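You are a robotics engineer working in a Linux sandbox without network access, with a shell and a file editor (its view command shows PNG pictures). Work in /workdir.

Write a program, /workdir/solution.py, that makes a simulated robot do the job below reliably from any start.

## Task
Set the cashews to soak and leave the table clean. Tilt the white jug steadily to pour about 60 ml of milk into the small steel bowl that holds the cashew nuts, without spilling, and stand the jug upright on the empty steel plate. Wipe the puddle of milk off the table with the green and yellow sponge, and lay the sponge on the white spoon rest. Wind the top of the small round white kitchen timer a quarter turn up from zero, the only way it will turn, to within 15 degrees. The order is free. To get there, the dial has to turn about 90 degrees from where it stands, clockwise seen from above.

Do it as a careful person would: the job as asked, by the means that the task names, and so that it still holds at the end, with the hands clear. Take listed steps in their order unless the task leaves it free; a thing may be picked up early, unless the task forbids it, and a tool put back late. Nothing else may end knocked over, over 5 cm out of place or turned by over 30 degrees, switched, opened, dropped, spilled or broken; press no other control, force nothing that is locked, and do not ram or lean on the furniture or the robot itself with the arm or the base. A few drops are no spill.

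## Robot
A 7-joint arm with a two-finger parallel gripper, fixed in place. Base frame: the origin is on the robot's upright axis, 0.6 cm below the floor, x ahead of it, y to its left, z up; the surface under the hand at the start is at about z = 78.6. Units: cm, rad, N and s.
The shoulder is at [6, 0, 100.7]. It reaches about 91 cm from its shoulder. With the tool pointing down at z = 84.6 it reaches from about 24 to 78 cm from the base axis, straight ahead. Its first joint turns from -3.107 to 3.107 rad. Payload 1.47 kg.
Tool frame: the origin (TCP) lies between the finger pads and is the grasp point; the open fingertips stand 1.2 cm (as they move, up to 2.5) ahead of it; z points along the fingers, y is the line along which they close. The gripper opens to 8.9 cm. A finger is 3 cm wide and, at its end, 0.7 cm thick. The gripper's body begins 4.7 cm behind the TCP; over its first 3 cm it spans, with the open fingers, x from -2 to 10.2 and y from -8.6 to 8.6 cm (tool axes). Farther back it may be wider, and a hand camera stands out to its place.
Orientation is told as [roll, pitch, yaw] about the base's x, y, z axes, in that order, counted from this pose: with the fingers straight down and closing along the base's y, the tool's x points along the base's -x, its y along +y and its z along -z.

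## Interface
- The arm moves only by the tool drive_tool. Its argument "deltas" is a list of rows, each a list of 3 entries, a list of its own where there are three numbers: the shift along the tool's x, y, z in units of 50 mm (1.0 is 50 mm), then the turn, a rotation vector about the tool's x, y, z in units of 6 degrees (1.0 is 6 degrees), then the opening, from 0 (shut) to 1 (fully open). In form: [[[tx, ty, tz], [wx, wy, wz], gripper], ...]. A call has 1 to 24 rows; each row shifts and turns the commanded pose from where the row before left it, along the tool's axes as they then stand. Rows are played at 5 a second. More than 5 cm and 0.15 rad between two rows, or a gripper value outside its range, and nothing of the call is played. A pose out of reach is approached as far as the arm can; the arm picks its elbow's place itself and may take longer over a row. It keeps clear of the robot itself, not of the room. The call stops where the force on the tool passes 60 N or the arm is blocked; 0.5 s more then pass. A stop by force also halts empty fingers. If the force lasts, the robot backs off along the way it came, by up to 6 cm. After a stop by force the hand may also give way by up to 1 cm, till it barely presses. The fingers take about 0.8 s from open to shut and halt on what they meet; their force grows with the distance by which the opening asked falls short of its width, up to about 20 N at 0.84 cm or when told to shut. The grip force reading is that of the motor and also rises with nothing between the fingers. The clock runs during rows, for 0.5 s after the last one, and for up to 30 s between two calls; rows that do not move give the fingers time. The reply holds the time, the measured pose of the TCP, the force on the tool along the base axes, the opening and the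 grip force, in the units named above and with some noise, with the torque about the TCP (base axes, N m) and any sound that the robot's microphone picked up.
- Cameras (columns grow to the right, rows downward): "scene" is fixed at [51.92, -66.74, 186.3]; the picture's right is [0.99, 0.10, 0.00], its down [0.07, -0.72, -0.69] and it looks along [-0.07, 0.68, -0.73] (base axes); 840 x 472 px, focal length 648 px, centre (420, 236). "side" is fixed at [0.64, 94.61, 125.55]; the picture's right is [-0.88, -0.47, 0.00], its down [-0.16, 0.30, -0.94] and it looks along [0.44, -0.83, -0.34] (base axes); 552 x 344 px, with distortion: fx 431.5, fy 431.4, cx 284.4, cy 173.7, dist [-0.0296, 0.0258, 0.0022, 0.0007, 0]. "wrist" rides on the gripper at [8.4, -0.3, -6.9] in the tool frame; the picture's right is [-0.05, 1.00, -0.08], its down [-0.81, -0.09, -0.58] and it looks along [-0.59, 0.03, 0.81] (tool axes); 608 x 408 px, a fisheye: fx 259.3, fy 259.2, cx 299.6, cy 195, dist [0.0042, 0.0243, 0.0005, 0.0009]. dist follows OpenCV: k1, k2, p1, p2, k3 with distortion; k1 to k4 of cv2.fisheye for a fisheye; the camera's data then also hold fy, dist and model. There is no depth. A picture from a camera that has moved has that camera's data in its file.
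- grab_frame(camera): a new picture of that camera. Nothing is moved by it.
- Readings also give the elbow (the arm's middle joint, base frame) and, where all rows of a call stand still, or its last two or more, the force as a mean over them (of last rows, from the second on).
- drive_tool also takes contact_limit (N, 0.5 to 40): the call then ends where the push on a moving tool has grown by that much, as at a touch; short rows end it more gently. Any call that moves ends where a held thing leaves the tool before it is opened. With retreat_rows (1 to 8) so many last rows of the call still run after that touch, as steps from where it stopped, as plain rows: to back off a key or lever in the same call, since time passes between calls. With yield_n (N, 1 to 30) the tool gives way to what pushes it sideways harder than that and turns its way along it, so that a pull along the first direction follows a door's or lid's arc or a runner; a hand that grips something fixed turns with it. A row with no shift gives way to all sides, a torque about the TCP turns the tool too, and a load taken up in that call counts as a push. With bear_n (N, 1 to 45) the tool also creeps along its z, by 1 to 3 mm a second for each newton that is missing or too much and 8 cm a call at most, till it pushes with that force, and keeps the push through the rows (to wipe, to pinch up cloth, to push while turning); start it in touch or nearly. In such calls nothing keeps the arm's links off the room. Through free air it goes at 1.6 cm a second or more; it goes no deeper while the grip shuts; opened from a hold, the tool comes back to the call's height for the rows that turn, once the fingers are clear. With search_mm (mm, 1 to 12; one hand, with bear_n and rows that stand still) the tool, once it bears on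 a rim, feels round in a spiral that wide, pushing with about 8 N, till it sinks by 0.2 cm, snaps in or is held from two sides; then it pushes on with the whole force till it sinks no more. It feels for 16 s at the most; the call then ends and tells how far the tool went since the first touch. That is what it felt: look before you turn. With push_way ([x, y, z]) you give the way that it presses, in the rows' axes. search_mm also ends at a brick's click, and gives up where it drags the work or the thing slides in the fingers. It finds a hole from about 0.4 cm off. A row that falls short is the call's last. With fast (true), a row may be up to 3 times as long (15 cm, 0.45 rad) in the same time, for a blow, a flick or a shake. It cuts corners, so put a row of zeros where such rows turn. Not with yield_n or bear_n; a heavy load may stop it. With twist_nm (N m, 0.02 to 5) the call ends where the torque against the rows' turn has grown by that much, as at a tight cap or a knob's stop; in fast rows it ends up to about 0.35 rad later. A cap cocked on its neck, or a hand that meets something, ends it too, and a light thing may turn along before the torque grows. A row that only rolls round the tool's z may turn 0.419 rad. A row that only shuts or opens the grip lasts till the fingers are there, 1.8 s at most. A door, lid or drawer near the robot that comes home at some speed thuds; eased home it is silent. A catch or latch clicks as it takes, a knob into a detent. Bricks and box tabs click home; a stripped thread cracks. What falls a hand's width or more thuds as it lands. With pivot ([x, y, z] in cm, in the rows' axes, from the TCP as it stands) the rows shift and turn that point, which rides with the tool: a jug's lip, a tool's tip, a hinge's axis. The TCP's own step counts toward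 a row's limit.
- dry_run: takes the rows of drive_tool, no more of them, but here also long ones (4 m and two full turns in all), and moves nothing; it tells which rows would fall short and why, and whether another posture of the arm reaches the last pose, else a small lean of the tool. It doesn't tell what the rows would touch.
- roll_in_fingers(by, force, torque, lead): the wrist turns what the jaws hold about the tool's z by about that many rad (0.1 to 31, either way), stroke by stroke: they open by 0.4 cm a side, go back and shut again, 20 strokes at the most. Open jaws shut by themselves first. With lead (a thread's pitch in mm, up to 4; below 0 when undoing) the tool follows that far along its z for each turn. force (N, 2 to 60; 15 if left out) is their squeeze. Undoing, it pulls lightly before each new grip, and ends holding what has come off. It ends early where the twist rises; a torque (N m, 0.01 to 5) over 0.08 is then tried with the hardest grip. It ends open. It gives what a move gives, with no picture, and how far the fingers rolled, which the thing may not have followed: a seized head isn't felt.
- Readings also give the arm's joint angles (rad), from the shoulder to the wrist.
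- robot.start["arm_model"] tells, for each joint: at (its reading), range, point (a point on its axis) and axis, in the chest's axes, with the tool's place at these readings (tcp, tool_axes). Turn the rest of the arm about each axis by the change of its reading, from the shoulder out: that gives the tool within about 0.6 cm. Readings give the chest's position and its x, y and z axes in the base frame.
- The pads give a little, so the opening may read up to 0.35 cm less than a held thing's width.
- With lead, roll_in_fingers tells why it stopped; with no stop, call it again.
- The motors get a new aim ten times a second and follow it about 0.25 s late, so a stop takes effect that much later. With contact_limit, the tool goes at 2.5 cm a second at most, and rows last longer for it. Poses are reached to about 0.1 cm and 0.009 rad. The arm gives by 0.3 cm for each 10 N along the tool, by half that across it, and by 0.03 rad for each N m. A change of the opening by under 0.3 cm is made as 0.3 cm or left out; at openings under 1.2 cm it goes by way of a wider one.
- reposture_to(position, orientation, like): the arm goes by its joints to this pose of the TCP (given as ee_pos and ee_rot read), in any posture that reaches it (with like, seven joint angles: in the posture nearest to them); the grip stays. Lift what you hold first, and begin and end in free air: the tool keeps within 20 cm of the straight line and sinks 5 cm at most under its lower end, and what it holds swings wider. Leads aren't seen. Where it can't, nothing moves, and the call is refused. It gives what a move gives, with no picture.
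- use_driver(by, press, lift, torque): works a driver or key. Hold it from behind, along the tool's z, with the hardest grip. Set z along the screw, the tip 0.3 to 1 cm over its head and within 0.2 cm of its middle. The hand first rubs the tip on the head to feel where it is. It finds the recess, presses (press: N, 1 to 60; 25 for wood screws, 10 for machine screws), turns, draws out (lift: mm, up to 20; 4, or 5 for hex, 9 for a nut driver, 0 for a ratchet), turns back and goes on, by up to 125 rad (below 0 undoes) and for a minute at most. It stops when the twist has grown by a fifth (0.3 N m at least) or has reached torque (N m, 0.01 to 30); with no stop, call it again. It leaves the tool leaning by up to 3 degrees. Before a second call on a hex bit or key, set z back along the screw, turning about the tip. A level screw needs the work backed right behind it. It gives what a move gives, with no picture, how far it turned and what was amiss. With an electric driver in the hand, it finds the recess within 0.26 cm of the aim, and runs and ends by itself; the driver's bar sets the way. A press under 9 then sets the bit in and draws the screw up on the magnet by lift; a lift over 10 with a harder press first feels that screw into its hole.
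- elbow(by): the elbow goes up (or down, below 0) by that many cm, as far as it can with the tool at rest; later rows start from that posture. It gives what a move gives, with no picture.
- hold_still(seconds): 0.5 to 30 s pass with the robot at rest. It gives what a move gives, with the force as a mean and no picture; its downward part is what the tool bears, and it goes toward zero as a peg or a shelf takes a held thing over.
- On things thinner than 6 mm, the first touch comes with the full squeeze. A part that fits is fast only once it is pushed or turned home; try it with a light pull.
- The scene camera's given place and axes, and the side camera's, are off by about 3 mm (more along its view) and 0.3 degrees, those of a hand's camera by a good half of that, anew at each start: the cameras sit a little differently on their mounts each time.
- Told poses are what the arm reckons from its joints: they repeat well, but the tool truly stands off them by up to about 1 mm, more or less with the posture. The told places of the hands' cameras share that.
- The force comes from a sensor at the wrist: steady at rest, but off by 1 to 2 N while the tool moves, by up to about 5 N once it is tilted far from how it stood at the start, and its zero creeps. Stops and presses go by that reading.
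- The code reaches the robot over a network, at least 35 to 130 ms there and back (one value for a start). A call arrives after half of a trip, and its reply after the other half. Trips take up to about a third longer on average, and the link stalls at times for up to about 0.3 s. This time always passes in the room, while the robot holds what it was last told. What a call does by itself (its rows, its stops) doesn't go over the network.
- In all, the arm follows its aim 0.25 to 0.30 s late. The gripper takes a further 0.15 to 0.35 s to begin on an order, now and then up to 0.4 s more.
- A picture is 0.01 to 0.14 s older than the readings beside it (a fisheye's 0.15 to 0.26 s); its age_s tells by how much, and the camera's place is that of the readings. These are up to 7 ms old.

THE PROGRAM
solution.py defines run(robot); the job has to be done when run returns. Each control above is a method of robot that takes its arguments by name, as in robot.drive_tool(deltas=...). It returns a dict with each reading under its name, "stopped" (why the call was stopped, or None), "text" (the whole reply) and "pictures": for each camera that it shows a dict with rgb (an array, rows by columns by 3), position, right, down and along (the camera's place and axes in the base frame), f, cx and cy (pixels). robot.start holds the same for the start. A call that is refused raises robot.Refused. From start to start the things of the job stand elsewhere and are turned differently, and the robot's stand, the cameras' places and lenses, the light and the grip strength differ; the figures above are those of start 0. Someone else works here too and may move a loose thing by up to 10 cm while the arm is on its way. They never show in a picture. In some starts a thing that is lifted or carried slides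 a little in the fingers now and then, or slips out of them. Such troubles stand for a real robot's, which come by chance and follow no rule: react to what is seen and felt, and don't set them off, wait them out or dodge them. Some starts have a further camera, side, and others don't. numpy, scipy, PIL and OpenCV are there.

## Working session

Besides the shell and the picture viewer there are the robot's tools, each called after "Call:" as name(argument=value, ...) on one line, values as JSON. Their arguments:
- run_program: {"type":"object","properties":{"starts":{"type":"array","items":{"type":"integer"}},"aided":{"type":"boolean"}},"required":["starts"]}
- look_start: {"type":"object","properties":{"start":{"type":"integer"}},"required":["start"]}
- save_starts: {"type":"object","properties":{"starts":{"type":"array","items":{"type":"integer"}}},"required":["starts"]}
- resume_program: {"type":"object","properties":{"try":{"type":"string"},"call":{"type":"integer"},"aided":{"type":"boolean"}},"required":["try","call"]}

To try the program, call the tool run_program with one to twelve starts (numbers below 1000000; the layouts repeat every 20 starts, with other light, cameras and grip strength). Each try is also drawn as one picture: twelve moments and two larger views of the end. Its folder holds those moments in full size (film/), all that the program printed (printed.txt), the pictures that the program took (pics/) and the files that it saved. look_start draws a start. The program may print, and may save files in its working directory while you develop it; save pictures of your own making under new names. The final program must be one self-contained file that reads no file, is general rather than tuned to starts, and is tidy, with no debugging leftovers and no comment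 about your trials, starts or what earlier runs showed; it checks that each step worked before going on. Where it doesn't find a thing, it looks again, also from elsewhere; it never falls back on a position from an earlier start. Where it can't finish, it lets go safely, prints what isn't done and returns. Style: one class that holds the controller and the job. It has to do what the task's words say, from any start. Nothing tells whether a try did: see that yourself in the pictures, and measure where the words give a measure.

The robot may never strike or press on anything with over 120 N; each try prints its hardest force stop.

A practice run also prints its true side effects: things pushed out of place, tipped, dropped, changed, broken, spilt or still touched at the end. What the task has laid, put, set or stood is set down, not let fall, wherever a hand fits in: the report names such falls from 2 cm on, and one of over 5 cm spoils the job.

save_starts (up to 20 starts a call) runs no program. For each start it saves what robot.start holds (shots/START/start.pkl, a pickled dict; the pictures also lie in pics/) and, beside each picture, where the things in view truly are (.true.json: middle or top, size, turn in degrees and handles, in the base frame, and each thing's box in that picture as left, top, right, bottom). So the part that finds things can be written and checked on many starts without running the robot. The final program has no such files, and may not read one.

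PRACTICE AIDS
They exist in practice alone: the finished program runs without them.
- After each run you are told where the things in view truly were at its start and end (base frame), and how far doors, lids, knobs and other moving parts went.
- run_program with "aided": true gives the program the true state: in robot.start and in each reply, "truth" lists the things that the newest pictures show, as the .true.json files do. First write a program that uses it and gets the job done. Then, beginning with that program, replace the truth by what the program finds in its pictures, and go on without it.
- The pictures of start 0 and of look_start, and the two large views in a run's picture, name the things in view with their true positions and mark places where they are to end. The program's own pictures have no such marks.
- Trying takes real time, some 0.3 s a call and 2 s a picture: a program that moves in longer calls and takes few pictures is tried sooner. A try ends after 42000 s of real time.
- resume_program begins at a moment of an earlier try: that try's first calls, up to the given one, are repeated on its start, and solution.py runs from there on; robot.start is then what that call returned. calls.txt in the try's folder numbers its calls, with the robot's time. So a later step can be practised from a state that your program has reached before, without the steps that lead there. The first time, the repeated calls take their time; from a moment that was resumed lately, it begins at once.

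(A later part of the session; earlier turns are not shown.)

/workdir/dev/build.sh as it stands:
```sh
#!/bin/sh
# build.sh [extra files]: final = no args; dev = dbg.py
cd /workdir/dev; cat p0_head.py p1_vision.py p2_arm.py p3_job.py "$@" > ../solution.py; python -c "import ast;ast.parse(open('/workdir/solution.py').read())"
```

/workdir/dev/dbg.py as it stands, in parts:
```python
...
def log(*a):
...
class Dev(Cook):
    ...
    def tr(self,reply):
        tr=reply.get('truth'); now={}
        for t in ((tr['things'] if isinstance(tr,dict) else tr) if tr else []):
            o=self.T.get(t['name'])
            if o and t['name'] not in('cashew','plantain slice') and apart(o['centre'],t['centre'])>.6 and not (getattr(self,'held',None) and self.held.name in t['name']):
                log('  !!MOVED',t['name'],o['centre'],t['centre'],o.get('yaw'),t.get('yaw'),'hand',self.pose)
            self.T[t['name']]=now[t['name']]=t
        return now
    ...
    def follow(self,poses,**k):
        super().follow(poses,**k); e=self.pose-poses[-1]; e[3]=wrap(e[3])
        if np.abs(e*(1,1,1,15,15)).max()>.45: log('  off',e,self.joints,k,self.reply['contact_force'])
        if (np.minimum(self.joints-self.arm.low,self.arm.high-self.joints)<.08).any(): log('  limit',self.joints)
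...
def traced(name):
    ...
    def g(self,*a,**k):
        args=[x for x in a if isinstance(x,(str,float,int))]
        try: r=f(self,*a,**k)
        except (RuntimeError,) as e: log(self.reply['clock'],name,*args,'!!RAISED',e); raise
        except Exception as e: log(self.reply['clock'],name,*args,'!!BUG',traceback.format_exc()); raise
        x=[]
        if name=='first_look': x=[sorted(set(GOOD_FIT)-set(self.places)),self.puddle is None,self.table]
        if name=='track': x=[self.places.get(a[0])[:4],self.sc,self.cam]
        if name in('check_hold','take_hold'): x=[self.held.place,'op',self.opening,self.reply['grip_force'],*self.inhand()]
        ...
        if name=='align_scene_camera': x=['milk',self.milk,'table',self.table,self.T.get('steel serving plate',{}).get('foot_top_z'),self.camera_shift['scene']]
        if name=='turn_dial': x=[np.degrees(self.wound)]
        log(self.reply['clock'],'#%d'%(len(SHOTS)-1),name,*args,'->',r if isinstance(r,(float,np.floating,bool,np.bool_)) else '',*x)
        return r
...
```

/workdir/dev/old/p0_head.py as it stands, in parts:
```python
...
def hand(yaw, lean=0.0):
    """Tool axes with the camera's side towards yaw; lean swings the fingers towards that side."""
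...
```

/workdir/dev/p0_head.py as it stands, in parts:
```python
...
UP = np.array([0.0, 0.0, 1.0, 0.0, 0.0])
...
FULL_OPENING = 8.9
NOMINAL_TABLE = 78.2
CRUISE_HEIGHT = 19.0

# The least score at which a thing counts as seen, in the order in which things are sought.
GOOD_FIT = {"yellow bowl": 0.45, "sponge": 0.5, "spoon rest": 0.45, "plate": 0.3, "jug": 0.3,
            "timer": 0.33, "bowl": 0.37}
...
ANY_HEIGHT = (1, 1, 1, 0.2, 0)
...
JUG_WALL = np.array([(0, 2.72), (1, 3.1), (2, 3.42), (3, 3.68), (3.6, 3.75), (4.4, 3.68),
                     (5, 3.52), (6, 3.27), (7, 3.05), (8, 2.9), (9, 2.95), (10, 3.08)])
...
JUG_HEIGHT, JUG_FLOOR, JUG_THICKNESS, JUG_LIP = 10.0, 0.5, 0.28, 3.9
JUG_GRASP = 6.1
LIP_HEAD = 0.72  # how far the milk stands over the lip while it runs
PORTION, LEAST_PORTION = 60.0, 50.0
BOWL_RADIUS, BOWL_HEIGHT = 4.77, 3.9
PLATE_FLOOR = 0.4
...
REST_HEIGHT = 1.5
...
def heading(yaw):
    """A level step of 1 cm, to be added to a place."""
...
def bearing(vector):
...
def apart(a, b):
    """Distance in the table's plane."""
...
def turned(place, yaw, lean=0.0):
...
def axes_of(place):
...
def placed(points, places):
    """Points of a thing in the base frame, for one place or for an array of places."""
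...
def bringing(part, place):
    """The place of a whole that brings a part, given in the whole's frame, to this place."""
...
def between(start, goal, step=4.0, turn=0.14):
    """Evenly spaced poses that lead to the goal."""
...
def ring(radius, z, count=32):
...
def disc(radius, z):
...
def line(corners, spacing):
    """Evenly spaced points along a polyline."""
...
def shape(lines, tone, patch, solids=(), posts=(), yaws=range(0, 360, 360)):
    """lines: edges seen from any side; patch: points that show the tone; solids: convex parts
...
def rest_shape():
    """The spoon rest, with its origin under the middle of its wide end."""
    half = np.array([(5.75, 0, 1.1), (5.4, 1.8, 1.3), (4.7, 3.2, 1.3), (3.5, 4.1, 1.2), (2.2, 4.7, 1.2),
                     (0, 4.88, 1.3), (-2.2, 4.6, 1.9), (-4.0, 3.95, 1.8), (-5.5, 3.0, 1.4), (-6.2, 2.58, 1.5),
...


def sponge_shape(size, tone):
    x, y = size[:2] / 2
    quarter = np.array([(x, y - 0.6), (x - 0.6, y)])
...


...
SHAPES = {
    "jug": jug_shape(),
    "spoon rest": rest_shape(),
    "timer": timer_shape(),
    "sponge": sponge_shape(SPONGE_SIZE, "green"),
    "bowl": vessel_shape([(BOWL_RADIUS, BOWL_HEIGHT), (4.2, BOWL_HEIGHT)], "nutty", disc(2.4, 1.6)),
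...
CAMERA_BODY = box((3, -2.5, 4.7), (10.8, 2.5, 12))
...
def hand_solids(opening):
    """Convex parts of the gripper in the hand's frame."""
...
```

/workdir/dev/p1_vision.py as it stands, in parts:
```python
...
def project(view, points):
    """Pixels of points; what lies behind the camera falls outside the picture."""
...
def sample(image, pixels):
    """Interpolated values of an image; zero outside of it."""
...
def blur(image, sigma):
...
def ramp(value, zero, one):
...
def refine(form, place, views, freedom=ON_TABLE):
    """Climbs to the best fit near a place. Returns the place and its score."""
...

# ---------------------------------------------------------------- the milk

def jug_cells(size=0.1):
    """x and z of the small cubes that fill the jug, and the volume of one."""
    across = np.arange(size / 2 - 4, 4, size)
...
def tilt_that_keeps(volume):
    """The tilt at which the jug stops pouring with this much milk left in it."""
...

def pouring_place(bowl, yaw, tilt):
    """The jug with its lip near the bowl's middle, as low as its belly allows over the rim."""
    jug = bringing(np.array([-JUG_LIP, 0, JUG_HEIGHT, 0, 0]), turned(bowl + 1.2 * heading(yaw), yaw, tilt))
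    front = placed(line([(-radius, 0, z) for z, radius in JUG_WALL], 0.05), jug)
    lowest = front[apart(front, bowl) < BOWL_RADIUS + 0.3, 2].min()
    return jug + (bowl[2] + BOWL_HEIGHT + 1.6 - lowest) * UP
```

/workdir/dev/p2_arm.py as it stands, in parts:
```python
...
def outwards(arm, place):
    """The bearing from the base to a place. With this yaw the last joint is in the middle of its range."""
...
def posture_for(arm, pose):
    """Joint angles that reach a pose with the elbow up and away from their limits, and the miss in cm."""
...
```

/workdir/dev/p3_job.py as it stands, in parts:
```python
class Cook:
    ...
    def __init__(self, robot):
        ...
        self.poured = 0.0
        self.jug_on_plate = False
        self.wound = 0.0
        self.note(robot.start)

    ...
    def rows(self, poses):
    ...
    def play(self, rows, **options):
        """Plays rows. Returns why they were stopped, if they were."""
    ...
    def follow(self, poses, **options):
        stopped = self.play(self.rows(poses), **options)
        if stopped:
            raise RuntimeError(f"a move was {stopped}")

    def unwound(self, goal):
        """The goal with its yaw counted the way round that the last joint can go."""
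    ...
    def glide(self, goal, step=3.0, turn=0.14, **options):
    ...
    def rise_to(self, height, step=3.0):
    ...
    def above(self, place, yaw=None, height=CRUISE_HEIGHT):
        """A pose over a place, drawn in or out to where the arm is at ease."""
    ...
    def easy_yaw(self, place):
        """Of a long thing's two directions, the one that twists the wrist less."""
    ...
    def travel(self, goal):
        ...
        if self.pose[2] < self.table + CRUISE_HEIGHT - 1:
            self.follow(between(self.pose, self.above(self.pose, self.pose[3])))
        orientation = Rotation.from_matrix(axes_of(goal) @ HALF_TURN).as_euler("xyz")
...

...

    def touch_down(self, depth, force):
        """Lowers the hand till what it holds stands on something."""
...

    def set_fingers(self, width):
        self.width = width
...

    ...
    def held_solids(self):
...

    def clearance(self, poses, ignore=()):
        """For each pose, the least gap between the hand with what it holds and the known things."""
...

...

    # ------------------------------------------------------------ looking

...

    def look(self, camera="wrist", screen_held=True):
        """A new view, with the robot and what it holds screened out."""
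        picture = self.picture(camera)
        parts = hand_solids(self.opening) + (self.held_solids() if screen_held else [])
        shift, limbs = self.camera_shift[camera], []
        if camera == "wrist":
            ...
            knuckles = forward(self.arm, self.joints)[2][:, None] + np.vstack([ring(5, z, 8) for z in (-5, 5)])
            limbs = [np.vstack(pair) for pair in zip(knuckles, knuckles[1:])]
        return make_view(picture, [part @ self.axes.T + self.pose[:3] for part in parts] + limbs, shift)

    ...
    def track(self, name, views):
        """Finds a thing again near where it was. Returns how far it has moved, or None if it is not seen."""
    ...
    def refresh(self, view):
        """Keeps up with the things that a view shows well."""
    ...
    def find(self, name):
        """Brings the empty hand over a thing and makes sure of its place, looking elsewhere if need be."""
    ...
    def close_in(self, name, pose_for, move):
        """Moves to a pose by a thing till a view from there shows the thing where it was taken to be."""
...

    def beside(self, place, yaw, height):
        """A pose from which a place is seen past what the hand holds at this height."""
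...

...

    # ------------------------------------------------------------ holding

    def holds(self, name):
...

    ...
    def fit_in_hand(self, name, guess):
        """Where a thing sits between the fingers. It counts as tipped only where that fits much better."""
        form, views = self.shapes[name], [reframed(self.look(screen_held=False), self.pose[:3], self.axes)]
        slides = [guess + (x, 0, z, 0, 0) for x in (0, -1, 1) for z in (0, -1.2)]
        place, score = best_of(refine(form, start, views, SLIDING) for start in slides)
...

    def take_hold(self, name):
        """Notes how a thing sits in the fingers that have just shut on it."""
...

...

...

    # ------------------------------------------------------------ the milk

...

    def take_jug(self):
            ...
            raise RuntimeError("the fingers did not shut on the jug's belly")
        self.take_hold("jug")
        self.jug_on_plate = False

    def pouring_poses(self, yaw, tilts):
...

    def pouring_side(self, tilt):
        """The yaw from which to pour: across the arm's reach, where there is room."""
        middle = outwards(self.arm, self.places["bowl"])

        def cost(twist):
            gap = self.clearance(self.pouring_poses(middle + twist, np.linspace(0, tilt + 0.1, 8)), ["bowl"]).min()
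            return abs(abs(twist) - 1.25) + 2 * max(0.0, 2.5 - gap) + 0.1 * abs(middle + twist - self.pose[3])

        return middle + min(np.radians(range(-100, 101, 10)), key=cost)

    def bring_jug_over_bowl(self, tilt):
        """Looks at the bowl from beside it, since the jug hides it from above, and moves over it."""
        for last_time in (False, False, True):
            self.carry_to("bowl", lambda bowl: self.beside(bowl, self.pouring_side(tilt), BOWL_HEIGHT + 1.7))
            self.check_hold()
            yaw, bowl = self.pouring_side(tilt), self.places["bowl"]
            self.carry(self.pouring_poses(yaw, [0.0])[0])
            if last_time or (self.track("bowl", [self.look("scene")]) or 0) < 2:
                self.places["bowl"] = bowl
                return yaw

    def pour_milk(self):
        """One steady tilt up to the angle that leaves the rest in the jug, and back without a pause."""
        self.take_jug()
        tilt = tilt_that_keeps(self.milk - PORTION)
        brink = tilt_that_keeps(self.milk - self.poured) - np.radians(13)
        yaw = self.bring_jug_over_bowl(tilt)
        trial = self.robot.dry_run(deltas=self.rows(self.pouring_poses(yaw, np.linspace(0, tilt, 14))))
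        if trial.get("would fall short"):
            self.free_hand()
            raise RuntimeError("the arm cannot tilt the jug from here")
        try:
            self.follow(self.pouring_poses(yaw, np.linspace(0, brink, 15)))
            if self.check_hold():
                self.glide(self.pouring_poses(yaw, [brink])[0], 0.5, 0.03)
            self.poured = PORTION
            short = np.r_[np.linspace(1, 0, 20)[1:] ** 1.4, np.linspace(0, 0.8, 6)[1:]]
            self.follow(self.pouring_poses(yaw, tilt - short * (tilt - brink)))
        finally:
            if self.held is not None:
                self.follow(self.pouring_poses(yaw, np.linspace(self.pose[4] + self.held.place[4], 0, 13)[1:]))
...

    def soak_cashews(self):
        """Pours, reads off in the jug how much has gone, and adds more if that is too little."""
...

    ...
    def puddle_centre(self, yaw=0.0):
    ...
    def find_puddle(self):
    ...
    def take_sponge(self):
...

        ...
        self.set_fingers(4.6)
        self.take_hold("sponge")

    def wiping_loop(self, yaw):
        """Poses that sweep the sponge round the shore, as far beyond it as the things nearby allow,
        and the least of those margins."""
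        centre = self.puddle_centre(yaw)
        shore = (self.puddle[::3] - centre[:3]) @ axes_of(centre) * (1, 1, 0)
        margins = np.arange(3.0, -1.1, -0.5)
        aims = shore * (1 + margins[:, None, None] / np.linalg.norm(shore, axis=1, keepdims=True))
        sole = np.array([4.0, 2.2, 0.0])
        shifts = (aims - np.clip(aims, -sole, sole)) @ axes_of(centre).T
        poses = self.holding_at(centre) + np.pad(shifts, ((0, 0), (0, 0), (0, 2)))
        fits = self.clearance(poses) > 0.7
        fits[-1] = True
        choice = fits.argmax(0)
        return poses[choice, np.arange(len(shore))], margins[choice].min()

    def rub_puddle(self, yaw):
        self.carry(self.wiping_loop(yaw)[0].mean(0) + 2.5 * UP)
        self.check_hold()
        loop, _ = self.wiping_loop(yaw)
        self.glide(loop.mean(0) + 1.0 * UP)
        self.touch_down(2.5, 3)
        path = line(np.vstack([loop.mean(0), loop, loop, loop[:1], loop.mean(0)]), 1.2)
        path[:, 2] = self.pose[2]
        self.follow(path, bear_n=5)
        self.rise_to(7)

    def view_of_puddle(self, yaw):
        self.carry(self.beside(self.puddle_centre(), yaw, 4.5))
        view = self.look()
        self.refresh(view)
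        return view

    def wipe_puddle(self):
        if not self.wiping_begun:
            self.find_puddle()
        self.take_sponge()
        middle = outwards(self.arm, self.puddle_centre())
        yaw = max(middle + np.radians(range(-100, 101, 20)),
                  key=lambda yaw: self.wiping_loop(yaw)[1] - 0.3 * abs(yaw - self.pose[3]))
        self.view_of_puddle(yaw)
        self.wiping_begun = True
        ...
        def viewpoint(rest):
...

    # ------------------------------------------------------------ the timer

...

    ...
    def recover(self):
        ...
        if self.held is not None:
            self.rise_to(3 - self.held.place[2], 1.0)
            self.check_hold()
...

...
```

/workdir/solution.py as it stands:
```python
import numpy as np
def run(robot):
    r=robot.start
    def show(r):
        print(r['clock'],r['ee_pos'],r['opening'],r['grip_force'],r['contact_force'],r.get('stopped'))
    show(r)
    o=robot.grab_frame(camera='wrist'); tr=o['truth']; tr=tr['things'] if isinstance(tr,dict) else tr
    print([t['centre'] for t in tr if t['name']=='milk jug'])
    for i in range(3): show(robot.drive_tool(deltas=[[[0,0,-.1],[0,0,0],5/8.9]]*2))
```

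```bash
cd /workdir/dev; grep -h 'X level' ../runs/011*/log.txt | awk '{a+=$9;b+=$12;print $9,$12} END{print a/NR,b/NR}' | tr '\n' ';'; cp p3_job.py old/p3_v2.py; cat > ed.py <<'E'
class Ed:
    def __init__(s,f): s.f='/workdir/dev/'+f; s.t=open(s.f).read()
    def __enter__(s): return s
    def __exit__(s,*a):
        if a[0] is None: open(s.f,'w').write(s.t)
    def rep(s,a,b):
        assert s.t.count(a)==1,(s.t.count(a),a); s.t=s.t.replace(a,b)
    def span(s,a,b,new):
        assert s.t.count(a)==1,(s.t.count(a),a); i=s.t.index(a); j=s.t.index(b,i+1); s.t=s.t[:i]+new+s.t[j:]
E
python - <<'E'
from ed import Ed
with Ed('p0_head.py') as e:
    e.span('''    half = np.array([(5.75''','def sponge_shape','''    x, y, left, right = np.array([
        (5.75, 0, 1.15, 1.15), (5.4, 1.7, 1.05, 1.2), (4.7, 3.15, 0.95, 1.25), (3.2, 4.2, 0.8, 1.25),
        (1.5, 4.7, 0.7, 1.2), (-0.2, 4.78, 0.6, 1.1), (-2.1, 4.6, 0.5, 1.0), (-4.05, 3.9, 0.85, 0.95),
        (-5.35, 3.0, 1.4, 1.05), (-6.25, 2.43, 1.65, 1.2), (-14.2, 2.38, 1.45, 0.75), (-15.3, 1.7, 1.25, 0.75),
        (-15.9, 0.8, 1.05, 0.85)]).T
    edge = np.vstack([np.c_[x, y, left], np.c_[x, -y, right][::-1]])
    patch = np.vstack([disc(3.6, 1.0), line([(-6, 0, 1), (-14, 0, 1)], 1.2)])
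    return shape([edge], "white", patch, [], [(0, 0, 2.8, 5.6), (-8, 0, 2.8, 3), (-13, 0, 2.8, 3)], range(0, 360, 8))


''')
    e.rep('"""The spoon rest, with its origin under the middle of its wide end."""','''"""The spoon rest, with its origin under the middle of its wide end. Its edge is listed as
    (x, half width, height on the left, height on the right)."""''')
    e.rep('LIP_HEAD = 0.72','LIP_HEAD = 0.94'); e.rep('60.0, 50.0','60.0, 48.0')
    e.rep('CRUISE_HEIGHT = 19.0\n','CRUISE_HEIGHT = 19.0\nCARRY_GAP = 3.0\nCAMERA_EYE = np.array([8.4, 0.0, 6.9])\n')
with Ed('p1_vision.py') as e:
    e.span('def pouring_place','\n\n\n','''def pouring_place(bowl, yaw, tilt):
    """The jug at a tilt. Upright it is beside the bowl; as it tilts, its lip comes near the
    bowl's middle, as low as its belly allows over the rim."""
    offset, gap = (np.interp(tilt, (0, 0.42, 0.7), sizes) for sizes in ((6.5, 1.2, 1.2), (CARRY_GAP, 2.2, 1.6)))
    jug = bringing(np.array([-JUG_LIP, 0, JUG_HEIGHT, 0, 0]), turned(bowl + offset * heading(yaw), yaw, tilt))
    front = placed(line([(-radius, 0, z) for z, radius in JUG_WALL], 0.05), jug)
    ground = bowl[2] + BOWL_HEIGHT * ramp(apart(front, bowl), BOWL_RADIUS + 2.2, BOWL_RADIUS + 0.3)
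    return jug + (ground + gap - front[:, 2]).max() * UP''')
    e.rep('''

# ---------------------------------------------------------------- the milk
''','''

def milk_left(view, shore):
    """Points of milk on and near the place of a puddle: smooth patches with a dark border."""
    pitch = 0.06
    ticks = np.arange(-10, 10, pitch)
    points = np.stack(np.meshgrid(ticks, ticks, [0.0]), -1)[:, :, 0] + shore.mean(0)
    pixels = project(view, points)
    grey, clear = sample(view.log, pixels).mean(-1), cv2.erode(sample(view.clear, pixels), np.ones((15, 15))) > 0.99
    dark = (blur(grey, 6) - blur(grey, 1.3)) * clear
    probe = cv2.getStructuringElement(cv2.MORPH_ELLIPSE, (11, 11))
    count, cores = cv2.connectedComponents(cv2.erode(np.uint8((dark < 0.01) & clear), probe))
    darkest, wet = cv2.dilate(dark, probe), np.zeros(grey.shape, bool)
    for index in range(1, count):
        patch = cv2.dilate(np.uint8(cores == index), probe)
        border = darkest[patch > cv2.erode(patch, None, borderValue=0)]
        near = apart(points[patch > 0].mean(0), shore).min() < 3.5 or patch[len(ticks) // 2, len(ticks) // 2]
        if near and np.percentile(border, 25) * (patch.sum() * pitch ** 2) ** 0.1 > 0.048:
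            wet |= patch > 0
    return points[wet]


# ---------------------------------------------------------------- the milk
''')
with Ed('p3_job.py') as e:
    e.rep('''        stopped = self.play(self.rows(poses), **options)
''','''        poses = np.vstack([between(a, b) for a, b in zip([self.pose, *poses], poses)])
        stopped = self.play(self.rows(poses), **options)
''')
    e.rep("self.follow(between(self.pose, self.above(self.pose, self.pose[3])))","self.follow([self.above(self.pose, self.pose[3])])")
    e.span('    def touch_down(','    def set_fingers','')
    e.span('    def clearance(','    # ------------------------------------------------------------ looking','''    def body_at(self, poses):
        return placed(np.vstack(hand_solids(self.opening) + self.held_solids() + [CAMERA_BODY]), poses)

    def posts(self, ignore=None):
        """The things on the table as upright posts: (middle of the top, radius)."""
        for name, place in self.places.items():
            if name != ignore and not self.holds(name):
                yield from zip(placed(self.shapes[name].posts[:, :3], place), self.shapes[name].posts[:, 3])

    def clearance(self, poses, ignore=None):
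        """For each pose, the least gap between the hand with what it holds and the things."""
        points = self.body_at(poses)
        gaps = np.full(points.shape[:-1], np.inf)
        for top, radius in self.posts(ignore):
            gaps = np.minimum(gaps, np.maximum(apart(points, top) - radius, points[..., 2] - top[2]))
        return gaps.min(-1)

    def safe_height(self, poses):
        """The least height of the hand that keeps it well over the table and the things at all these poses."""
        points = self.body_at(np.multiply(poses, (1, 1, 0, 1, 1)))
        ground = np.full(points.shape[:-1], self.table)
        for top, radius in self.posts():
            ground = np.maximum(ground, top[2] * (apart(points, top) < radius + 1.5))
        return (ground - points[..., 2]).max() + CARRY_GAP

    def remoteness(self, pose):
        """How far a pose is out of easy reach, or off the part of the table where the things stand."""
        hull = cv2.convexHull(np.float32([place[:2] for place in self.places.values()]))
        outside = -cv2.pointPolygonTest(hull, (float(pose[0]), float(pose[1])), True)
        return max(outside - 4, 0) + 3 * max(abs(apart(pose, self.arm.points[0]) - 46) - 19, 0)

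    def route(self, goal):
        """Corners of a low way to a pose, round the things rather than over them."""
        def way(swerve):
            across = heading(bearing(goal - self.pose) + np.pi / 2)
            corners = np.array([self.pose, (self.pose + goal) / 2 + swerve * across, goal])
            corners[:, 2] = self.safe_height(np.vstack([between(a, b, 1.5) for a, b in zip(corners, corners[1:])]))
            return corners

        corners = min(map(way, (0, -4, 4, -8, 8, -12, 12)),
                      key=lambda way: 8 * way[0, 2] + apart(way[1:], way[:-1]).sum() + 3 * self.remoteness(way[1]))
        corners[:, 2] = np.maximum(corners[:, 2], np.linspace(self.pose[2], goal[2], 3))
        return [*corners, goal]

    def carry(self, place):
        """Brings what is held to a place, and plans anew if it slides on the way."""
        for corner in self.route(self.unwound(self.holding_at(place))):
            if np.abs((corner - self.pose) * (1, 1, 1, 15, 15)).max() > 0.3:
                self.glide(corner, 1.5 if self.holds("jug") else 2.5, 0.11)
            if abs(self.opening - self.held.opening) > 0.15 and self.check_hold():
                self.carry(place)
                return

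''')
    e.rep('''    def look(self, camera="wrist", screen_held=True):
        """A new view, with the robot and what it holds screened out."""''','''    def look(self, camera="wrist", screen_held=True, screens=()):
        """A new view, with the robot and what it holds screened out."""''')
    e.rep("shift, limbs = self.camera_shift[camera], []","shift, screens = self.camera_shift[camera], list(screens)")
    e.rep("limbs = [np.vstack(pair)","screens += [np.vstack(pair)")
    e.rep("for part in parts] + limbs, shift)","for part in parts] + screens, shift)")
    e.span('    def beside(','    # ------------------------------------------------------------ holding','''    def viewpoint(self, points, onward):
        """A place for what is held, on its way to the onward place, from where points are seen past it."""
        def cost(place):
            pose = self.holding_at(place)
            x, y, z = ((points - pose[:3]) @ axes_of(pose) - CAMERA_EYE).T
            hidden = np.mean((np.abs(x / z - 0.4) > 0.5) | (np.abs(np.abs(y / z) - 1.0) > 0.6))
            way = sum(0.3 * apart(pose, end) + 1.5 * abs(pose[3] - end[3]) for end in (self.pose, onward))
            return 30 * hidden + way + 4 * self.safe_height(pose) + self.remoteness(pose)

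        centre = np.r_[points.mean(0)[:2], self.table + max(10 + self.held.place[2], CARRY_GAP), 0.0, 0.0]
        yaws = [onward[3], *(outwards(self.arm, centre) + np.radians(range(-100, 101, 25)))]
        return min((turned(centre, yaw) - 2 * heading(yaw) + side * heading(yaw + np.pi / 2)
                    for yaw in yaws for side in (-17, -14, -11, 11, 14, 17)), key=cost)

    def approach(self, name, onward):
        """Makes sure of a thing's place on the way there with a full hand; onward gives the goal by it.
        If the thing is lost from sight, it is sought with an empty hand."""
        def place_for(thing):
            return self.viewpoint(placed(line(self.shapes[name].lines[0], 1.0), thing), onward())

        try:
            self.close_in(name, place_for, self.carry)
        except RuntimeError:
            if self.held is not None:
                self.find(name)
            raise

''')
    e.rep("slides = [guess + (x, 0, z, 0, 0) for x in (0, -1, 1) for z in (0, -1.2)]","slides = [guess + (x, 0, z, 0, 0) for x in (0, -1, 1) for z in (0, -1.2, -2.4, -3.6, -4.8)\n                  if form.posts[0, 2] + guess[2] + z > -2.6]")
    e.span('    def take_hold(','    # ------------------------------------------------------------ the milk','''    def lift(self, name):
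        """Takes up a thing that the fingers have just shut on."""
        if self.grip_force < 2:
            raise RuntimeError(f"the fingers did not shut on the {name}")
        place = (self.places[name][2] - self.pose[2]) * UP
        self.held = SimpleNamespace(name=name, place=place, taken=place, opening=self.opening,
                                    source=turned(self.places[name], self.pose[3]))
        self.glide(self.pose + CARRY_GAP * UP, 0.6)
        self.need_firm_hold()

    def check_hold(self):
        """Follows what is held as it slides in the fingers. Returns whether it has slid."""
        place = self.fit_in_hand(self.held.name, self.held.place)
        slid = np.abs((place - self.held.place) * (1, 1, 1, 5, 5)).max() > 0.45
        self.held.opening = self.opening
        if slid:
            self.held.place = place
        return slid

    def hangs_loosely(self):
        return np.abs((self.held.place - self.held.taken) * (1, 1, 1, 0, 10)).max() > 1.6

    def need_firm_hold(self):
        """Sets down what hangs loosely in the fingers, so that it can be taken anew."""
        name = self.held.name
        self.check_hold()
        if self.hangs_loosely():
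            self.free_hand()
            raise RuntimeError(f"the {name} has slid in the fingers")

    def holding_at(self, place):
        """The pose of the hand that brings what it holds to a place."""
        return bringing(self.held.place, place)

    def held_place(self):
        return np.r_[placed([self.held.place[:3]], self.pose)[0], self.pose[3:] + self.held.place[3:]]

    def touch_down(self, place):
        """Lowers what is held till it stands at a place."""
        goal = self.unwound(self.holding_at(place))
        near = goal + min(1.0, self.pose[2] - goal[2]) * UP
        poses = np.vstack([between(self.pose, near, 0.45, 0.04), between(near, goal - 2 * UP, 0.15)])
        if not self.play(self.rows(poses), contact_limit=2.5):
            raise RuntimeError("nothing was felt underneath")
        if self.held_place()[2] > place[2] + 1.2:
            self.check_hold()
        if self.held_place()[2] > place[2] + 1.2:
            raise RuntimeError("something was felt in the way")

    def put_down(self, place):
        """Sets down what is held, lets go and draws the hand up."""
        self.check_hold()
        self.touch_down(place)
        self.places[self.held.name] = np.r_[self.held_place()[:2], place[2:]]
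        self.held = None
        self.set_fingers(FULL_OPENING)
        self.rise_to(13, 1.0)

    def free_hand(self):
        """Sets what is held on the table: right below if there is room, else where it was taken from."""
        if self.held is None:
            return
        place = turned(np.r_[self.pose[:2], self.table], self.pose[3])
        if self.clearance(self.holding_at(place)) < 2 or self.remoteness(place) > 0:
            place = self.held.source
        if apart(place, self.pose) > 1.5:
            self.carry(place + CARRY_GAP * UP)
        self.put_down(place)

''')
    e.rep('''        self.take_hold("jug")
        self.jug_on_plate = False
''','''        self.jug_on_plate = False
        self.lift("jug")
''')
    e.rep('self.take_hold("sponge")','self.lift("sponge")')
    e.span('    def pouring_side(','    def soak_cashews','''    def pouring_side(self, tilt):
        """The yaw from which to pour: across the arm's reach, where there is room."""
        middle = outwards(self.arm, self.places["bowl"])

        def cost(twist):
            poses = self.pouring_poses(middle + twist, np.linspace(0, tilt + 0.1, 8))
            cramped = max(2.5 - self.clearance(poses, "bowl").min(), 0)
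            way = apart(poses[0], self.pose) + 3 * self.remoteness(poses[0])
            return abs(abs(twist) - 1.25) + 2 * cramped + 0.02 * way

        return middle + min(np.radians(range(-110, 111, 10)), key=cost)

    def bring_jug_to_bowl(self, tilt):
        """Moves beside the bowl and returns the yaw. There the jug hides the bowl from the wrist camera,
        so the fixed camera has the last look."""
        def start():
            return pouring_place(self.places["bowl"], self.pouring_side(tilt), 0.0)

        for last_time in (False, False, True):
            self.approach("bowl", start)
            place, bowl = start(), self.places["bowl"]
            self.carry(place)
            self.need_firm_hold()
            if last_time or (self.track("bowl", [self.look("scene")]) or 0) < 2:
                self.places["bowl"] = bowl
                return place[3]

    def pour_milk(self):
        """One steady tilt up to the angle that leaves the rest in the jug, and back without a pause."""
        self.take_jug()
        tilt = tilt_that_keeps(self.milk - PORTION)
        brink = tilt_that_keeps(self.milk - self.poured) - np.radians(15)
        yaw = self.bring_jug_to_bowl(tilt)
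        trial = self.robot.dry_run(deltas=self.rows(self.pouring_poses(yaw, np.linspace(0, tilt, 14))))
        if trial.get("would fall short"):
            self.free_hand()
            raise RuntimeError("the arm cannot tilt the jug from here")
        try:
            self.follow(self.pouring_poses(yaw, np.linspace(0, brink, 16)[1:]))
            if self.check_hold():
                self.glide(self.pouring_poses(yaw, [self.held_place()[4]])[0], 0.5)
            if self.hangs_loosely():
                raise RuntimeError("the jug has slid in the fingers")
            self.poured = PORTION
            self.shapes["bowl"] = SimpleNamespace(**{**vars(SHAPES["bowl"]), "tone": "any"})
            to_go = np.r_[np.linspace(1, 0, 20)[1:] ** 1.4, np.linspace(0, 0.8, 6)[1:]]
            self.follow(self.pouring_poses(yaw, tilt - to_go * (tilt - brink)))
        finally:
            if self.held is not None:
                if abs(self.opening - self.held.opening) > 0.15:
                    self.check_hold()
                self.follow(self.pouring_poses(yaw, np.linspace(self.held_place()[4], 0, 14)))

    def spot_on_plate(self):
        """Where the jug is to stand: as near to the plate's middle as the arm reaches with ease."""
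        plate = self.places["plate"]
        out = outwards(self.arm, plate)
        for inset in np.arange(0.5, 5.6, 0.5):
            spot = turned(plate + PLATE_FLOOR * UP, out) - inset * heading(out)
            joints, miss = posture_for(self.arm, spot + 13 * UP)
            if miss < 0.05 and joints[3] > 0.9:
                break
        return spot

    def stand_jug(self):
        if self.jug_on_plate:
            return
        if "plate" not in self.places:
            self.find("plate")
        self.take_jug()
        self.reach_with_load("plate", lambda plate: self.spot_on_plate() + 5 * UP)
        self.put_down(self.spot_on_plate())
        if self.track("jug", [self.look()]) is None or apart(self.places["jug"], self.places["plate"]) > 6.2:
            raise RuntimeError("the jug is not seen standing on the plate")
        self.jug_on_plate = True

''')
    e.span('    def approach(','    # ------------------------------------------------------------ holding','''    def reach_with_load(self, name, place_for):
        """Closes in on a thing with a full hand. If it is lost from sight, it is sought with an empty one."""
        try:
            self.close_in(name, place_for, self.carry)
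        except RuntimeError:
            if self.held is not None:
                self.find(name)
            raise

    def approach(self, name, onward):
        """Makes sure of a thing's place from beside it, on the way to the place that onward gives."""
        edge = line(self.shapes[name].lines[0], 1.0)
        self.reach_with_load(name, lambda place: self.viewpoint(placed(edge, place), onward()))

''')
    e.span('    def wiping_loop(','    # ------------------------------------------------------------ the timer','''    def wiping_loop(self, yaw):
        """Places that sweep the sponge round the shore, as far beyond it as the things nearby allow,
        and the least of those margins."""
        centre = self.puddle_centre(yaw)
        shore = (self.puddle - centre[:3]) @ axes_of(centre) * (1, 1, 0)
        capes = shore[(shore @ ring(1, 0, 16)[1:].T).argmax(0)]
        margins = np.arange(3.0, -1.1, -0.5)
        aims = capes + margins[:, None, None] * ring(1, 0, 16)[1:]
        sole = np.array([4.0, 2.2, 0.0])
        places = centre + np.pad((aims - np.clip(aims, -sole, sole)) @ axes_of(centre).T, ((0, 0), (0, 0), (0, 2)))
        fits = self.clearance(self.holding_at(centre) + places - centre) > 0.7
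        fits[-1] = True
        choice = fits.argmax(0)
        return places[choice, np.arange(len(capes))], margins[choice].min()

    def rub_puddle(self, yaw):
        self.carry(self.wiping_loop(yaw)[0].mean(0) + CARRY_GAP * UP)
        self.need_firm_hold()
        loop, _ = self.wiping_loop(yaw)
        self.touch_down(loop.mean(0))
        places = line(np.vstack([loop.mean(0), loop, loop, loop[:1], loop.mean(0)]), 1.2)
        places[:, 2] = self.held_place()[2]
        self.follow([self.holding_at(place) for place in places], bear_n=5)
        self.rise_to(7)

    def wipe_puddle(self):
        if not self.wiping_begun:
            self.find_puddle()
            self.wiping_begun = True
        self.take_sponge()
        self.refresh(self.look("scene"))
        middle = outwards(self.arm, self.puddle_centre())
        self.rub_puddle(max(middle + np.radians(range(-100, 101, 20)),
                            key=lambda yaw: self.wiping_loop(yaw)[1] - 0.3 * abs(yaw - self.pose[3])))
        self.carry(self.viewpoint(self.puddle, self.pose))
        things = [np.vstack([ring(radius + 0.3, z) for z in (0, self.table - top[2])]) + top
                  for top, radius in self.posts()]
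        wet = milk_left(self.look(screens=things), self.puddle)
        if len(wet):
            self.puddle = np.vstack([self.puddle, wet[::50]])
            raise RuntimeError("milk is left on the table")

    def spot_on_rest(self):
        rest = self.places["spoon rest"]
        return turned(rest, self.easy_yaw(rest)) - 3.5 * heading(rest[3]) + REST_HEIGHT * UP

    def lay_sponge(self):
        if "spoon rest" not in self.places:
            self.find("spoon rest")
        self.take_sponge()
        self.approach("spoon rest", self.spot_on_rest)
        spot = self.spot_on_rest()
        self.carry(spot + 4.3 * UP)
        self.put_down(spot)
        view = self.look()
        sponge, score = refine(self.shapes["sponge"], self.places["sponge"], [view], ANY_HEIGHT)
        self.track("spoon rest", [view])
        if score < 0.6 * GOOD_FIT["sponge"] or apart(sponge, self.spot_on_rest()) > 2.2:
            raise RuntimeError("the sponge is not seen lying on the spoon rest")

''')
    e.rep("self.rise_to(3 - self.held.place[2], 1.0)","self.rise_to(CARRY_GAP - self.held.place[2], 1.0)")
    e.rep("tries=6","tries=8")
with Ed('dbg.py') as e:
    e.t=e.t.replace('take_hold','lift').replace('bring_jug_over_bowl','bring_jug_to_bowl carry').replace("except (RuntimeError,)","except (RuntimeError,LookupError)")
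    e.rep("        if name=='turn_dial'","        if name=='carry': x=[self.pose-self.table*UP,'q',self.joints]\n        if name=='turn_dial'")
    e.rep("log(self.reply['clock'],name,*args,'!!RAISED',e)","log(self.reply['clock'],name,*args,'!!RAISED',repr(e))")
    e.rep("apart(o['centre'],t['centre'])>.6","apart(o['centre'],t['centre'])>(1.2 if t['name'] in('dial','kitchen timer') else .6)")
    e.rep("max()>.45: log","max()>.45 and not 0<self.wound: log")
E
./build.sh dbg.py; grep -n "^            return self.viewpoint\|def approach" p3_job.py
```

```text
65.29 75.83;63.59 66.35;67.54 56.12;65.82 70.31;77.53 78.43;69.71 63.55;67.54 79.17;67.14 56.78;68.02 68.3175;351:    def approach(self, name, onward):
```

```bash
cd /workdir/dev && ls -la . old && cat build.sh && wc -l p*.py dbg.py
```

```text
.:
total 172
drwxr-xr-x 3 agent agent  4096 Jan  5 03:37 .
drwxr-xr-x 8 agent agent  4096 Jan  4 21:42 ..
-rwxr-xr-x 1 agent agent   224 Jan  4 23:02 build.sh
-rw-r--r-- 1 agent agent  3592 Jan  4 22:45 common.py
-rw-r--r-- 1 agent agent  4511 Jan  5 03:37 dbg.py
-rw-r--r-- 1 agent agent  1351 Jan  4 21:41 e1.py
-rw-r--r-- 1 agent agent  2086 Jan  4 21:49 e2.py
-rw-r--r-- 1 agent agent  1489 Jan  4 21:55 e3.py
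-rw-r--r-- 1 agent agent  1833 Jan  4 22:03 e4.py
-rw-r--r-- 1 agent agent  2223 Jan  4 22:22 e5.py
-rw-r--r-- 1 agent agent  2222 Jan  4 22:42 e6.py
-rw-r--r-- 1 agent agent   406 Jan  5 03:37 ed.py
drwxr-xr-x 2 agent agent  4096 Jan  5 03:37 old
-rw-r--r-- 1 agent agent 10191 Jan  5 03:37 p0_head.py
-rw-r--r-- 1 agent agent 15194 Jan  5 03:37 p1_vision.py
-rw-r--r-- 1 agent agent  2434 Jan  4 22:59 p2_arm.py
-rw-r--r-- 1 agent agent 35794 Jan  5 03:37 p3_job.py
-rw-r--r-- 1 agent agent   727 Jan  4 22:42 pud.py
-rw-r--r-- 1 agent agent  1204 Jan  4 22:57 t1.py
-rw-r--r-- 1 agent agent   862 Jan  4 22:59 t2.py
-rw-r--r-- 1 agent agent  1213 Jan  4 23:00 t3.py
-rw-r--r-- 1 agent agent   236 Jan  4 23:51 t4.py
-rw-r--r-- 1 agent agent  1536 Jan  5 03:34 tt.py
-rw-r--r-- 1 agent agent   679 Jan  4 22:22 vol.py
-rw-r--r-- 1 agent agent  1462 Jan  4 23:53 x1.py
-rw-r--r-- 1 agent agent   289 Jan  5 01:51 x2.py
-rw-r--r-- 1 agent agent  4815 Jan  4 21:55 xbase.py

old:
total 120
drwxr-xr-x 2 agent agent  4096 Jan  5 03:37 .
drwxr-xr-x 3 agent agent  4096 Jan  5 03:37 ..
-rw-r--r-- 1 agent agent  6749 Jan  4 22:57 p0_head.py
-rw-r--r-- 1 agent agent  9581 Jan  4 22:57 p1_vision.py
-rw-r--r-- 1 agent agent 29235 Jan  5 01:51 p3_v1.py
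-rw-r--r-- 1 agent agent 31484 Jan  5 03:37 p3_v2.py
-rw-r--r-- 1 agent agent  1245 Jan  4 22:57 t1.py
-rw-r--r-- 1 agent agent   730 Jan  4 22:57 t2.py
-rw-r--r-- 1 agent agent   924 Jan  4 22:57 t3.py
-rw-r--r-- 1 agent agent   613 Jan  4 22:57 t4.py
-rw-r--r-- 1 agent agent  1219 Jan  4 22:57 t5.py
-rw-r--r-- 1 agent agent  1313 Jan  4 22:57 t6.py
-rw-r--r-- 1 agent agent   691 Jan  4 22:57 t7.py
#!/bin/sh
# build.sh [extra files]: final = no args; dev = dbg.py
cd /workdir/dev; cat p0_head.py p1_vision.py p2_arm.py p3_job.py "$@" > ../solution.py; python -c "import ast;ast.parse(open('/workdir/solution.py').read())"
  236 p0_head.py
  308 p1_vision.py
   46 p2_arm.py
  757 p3_job.py
    1 pud.py
   63 dbg.py
 1411 total
```

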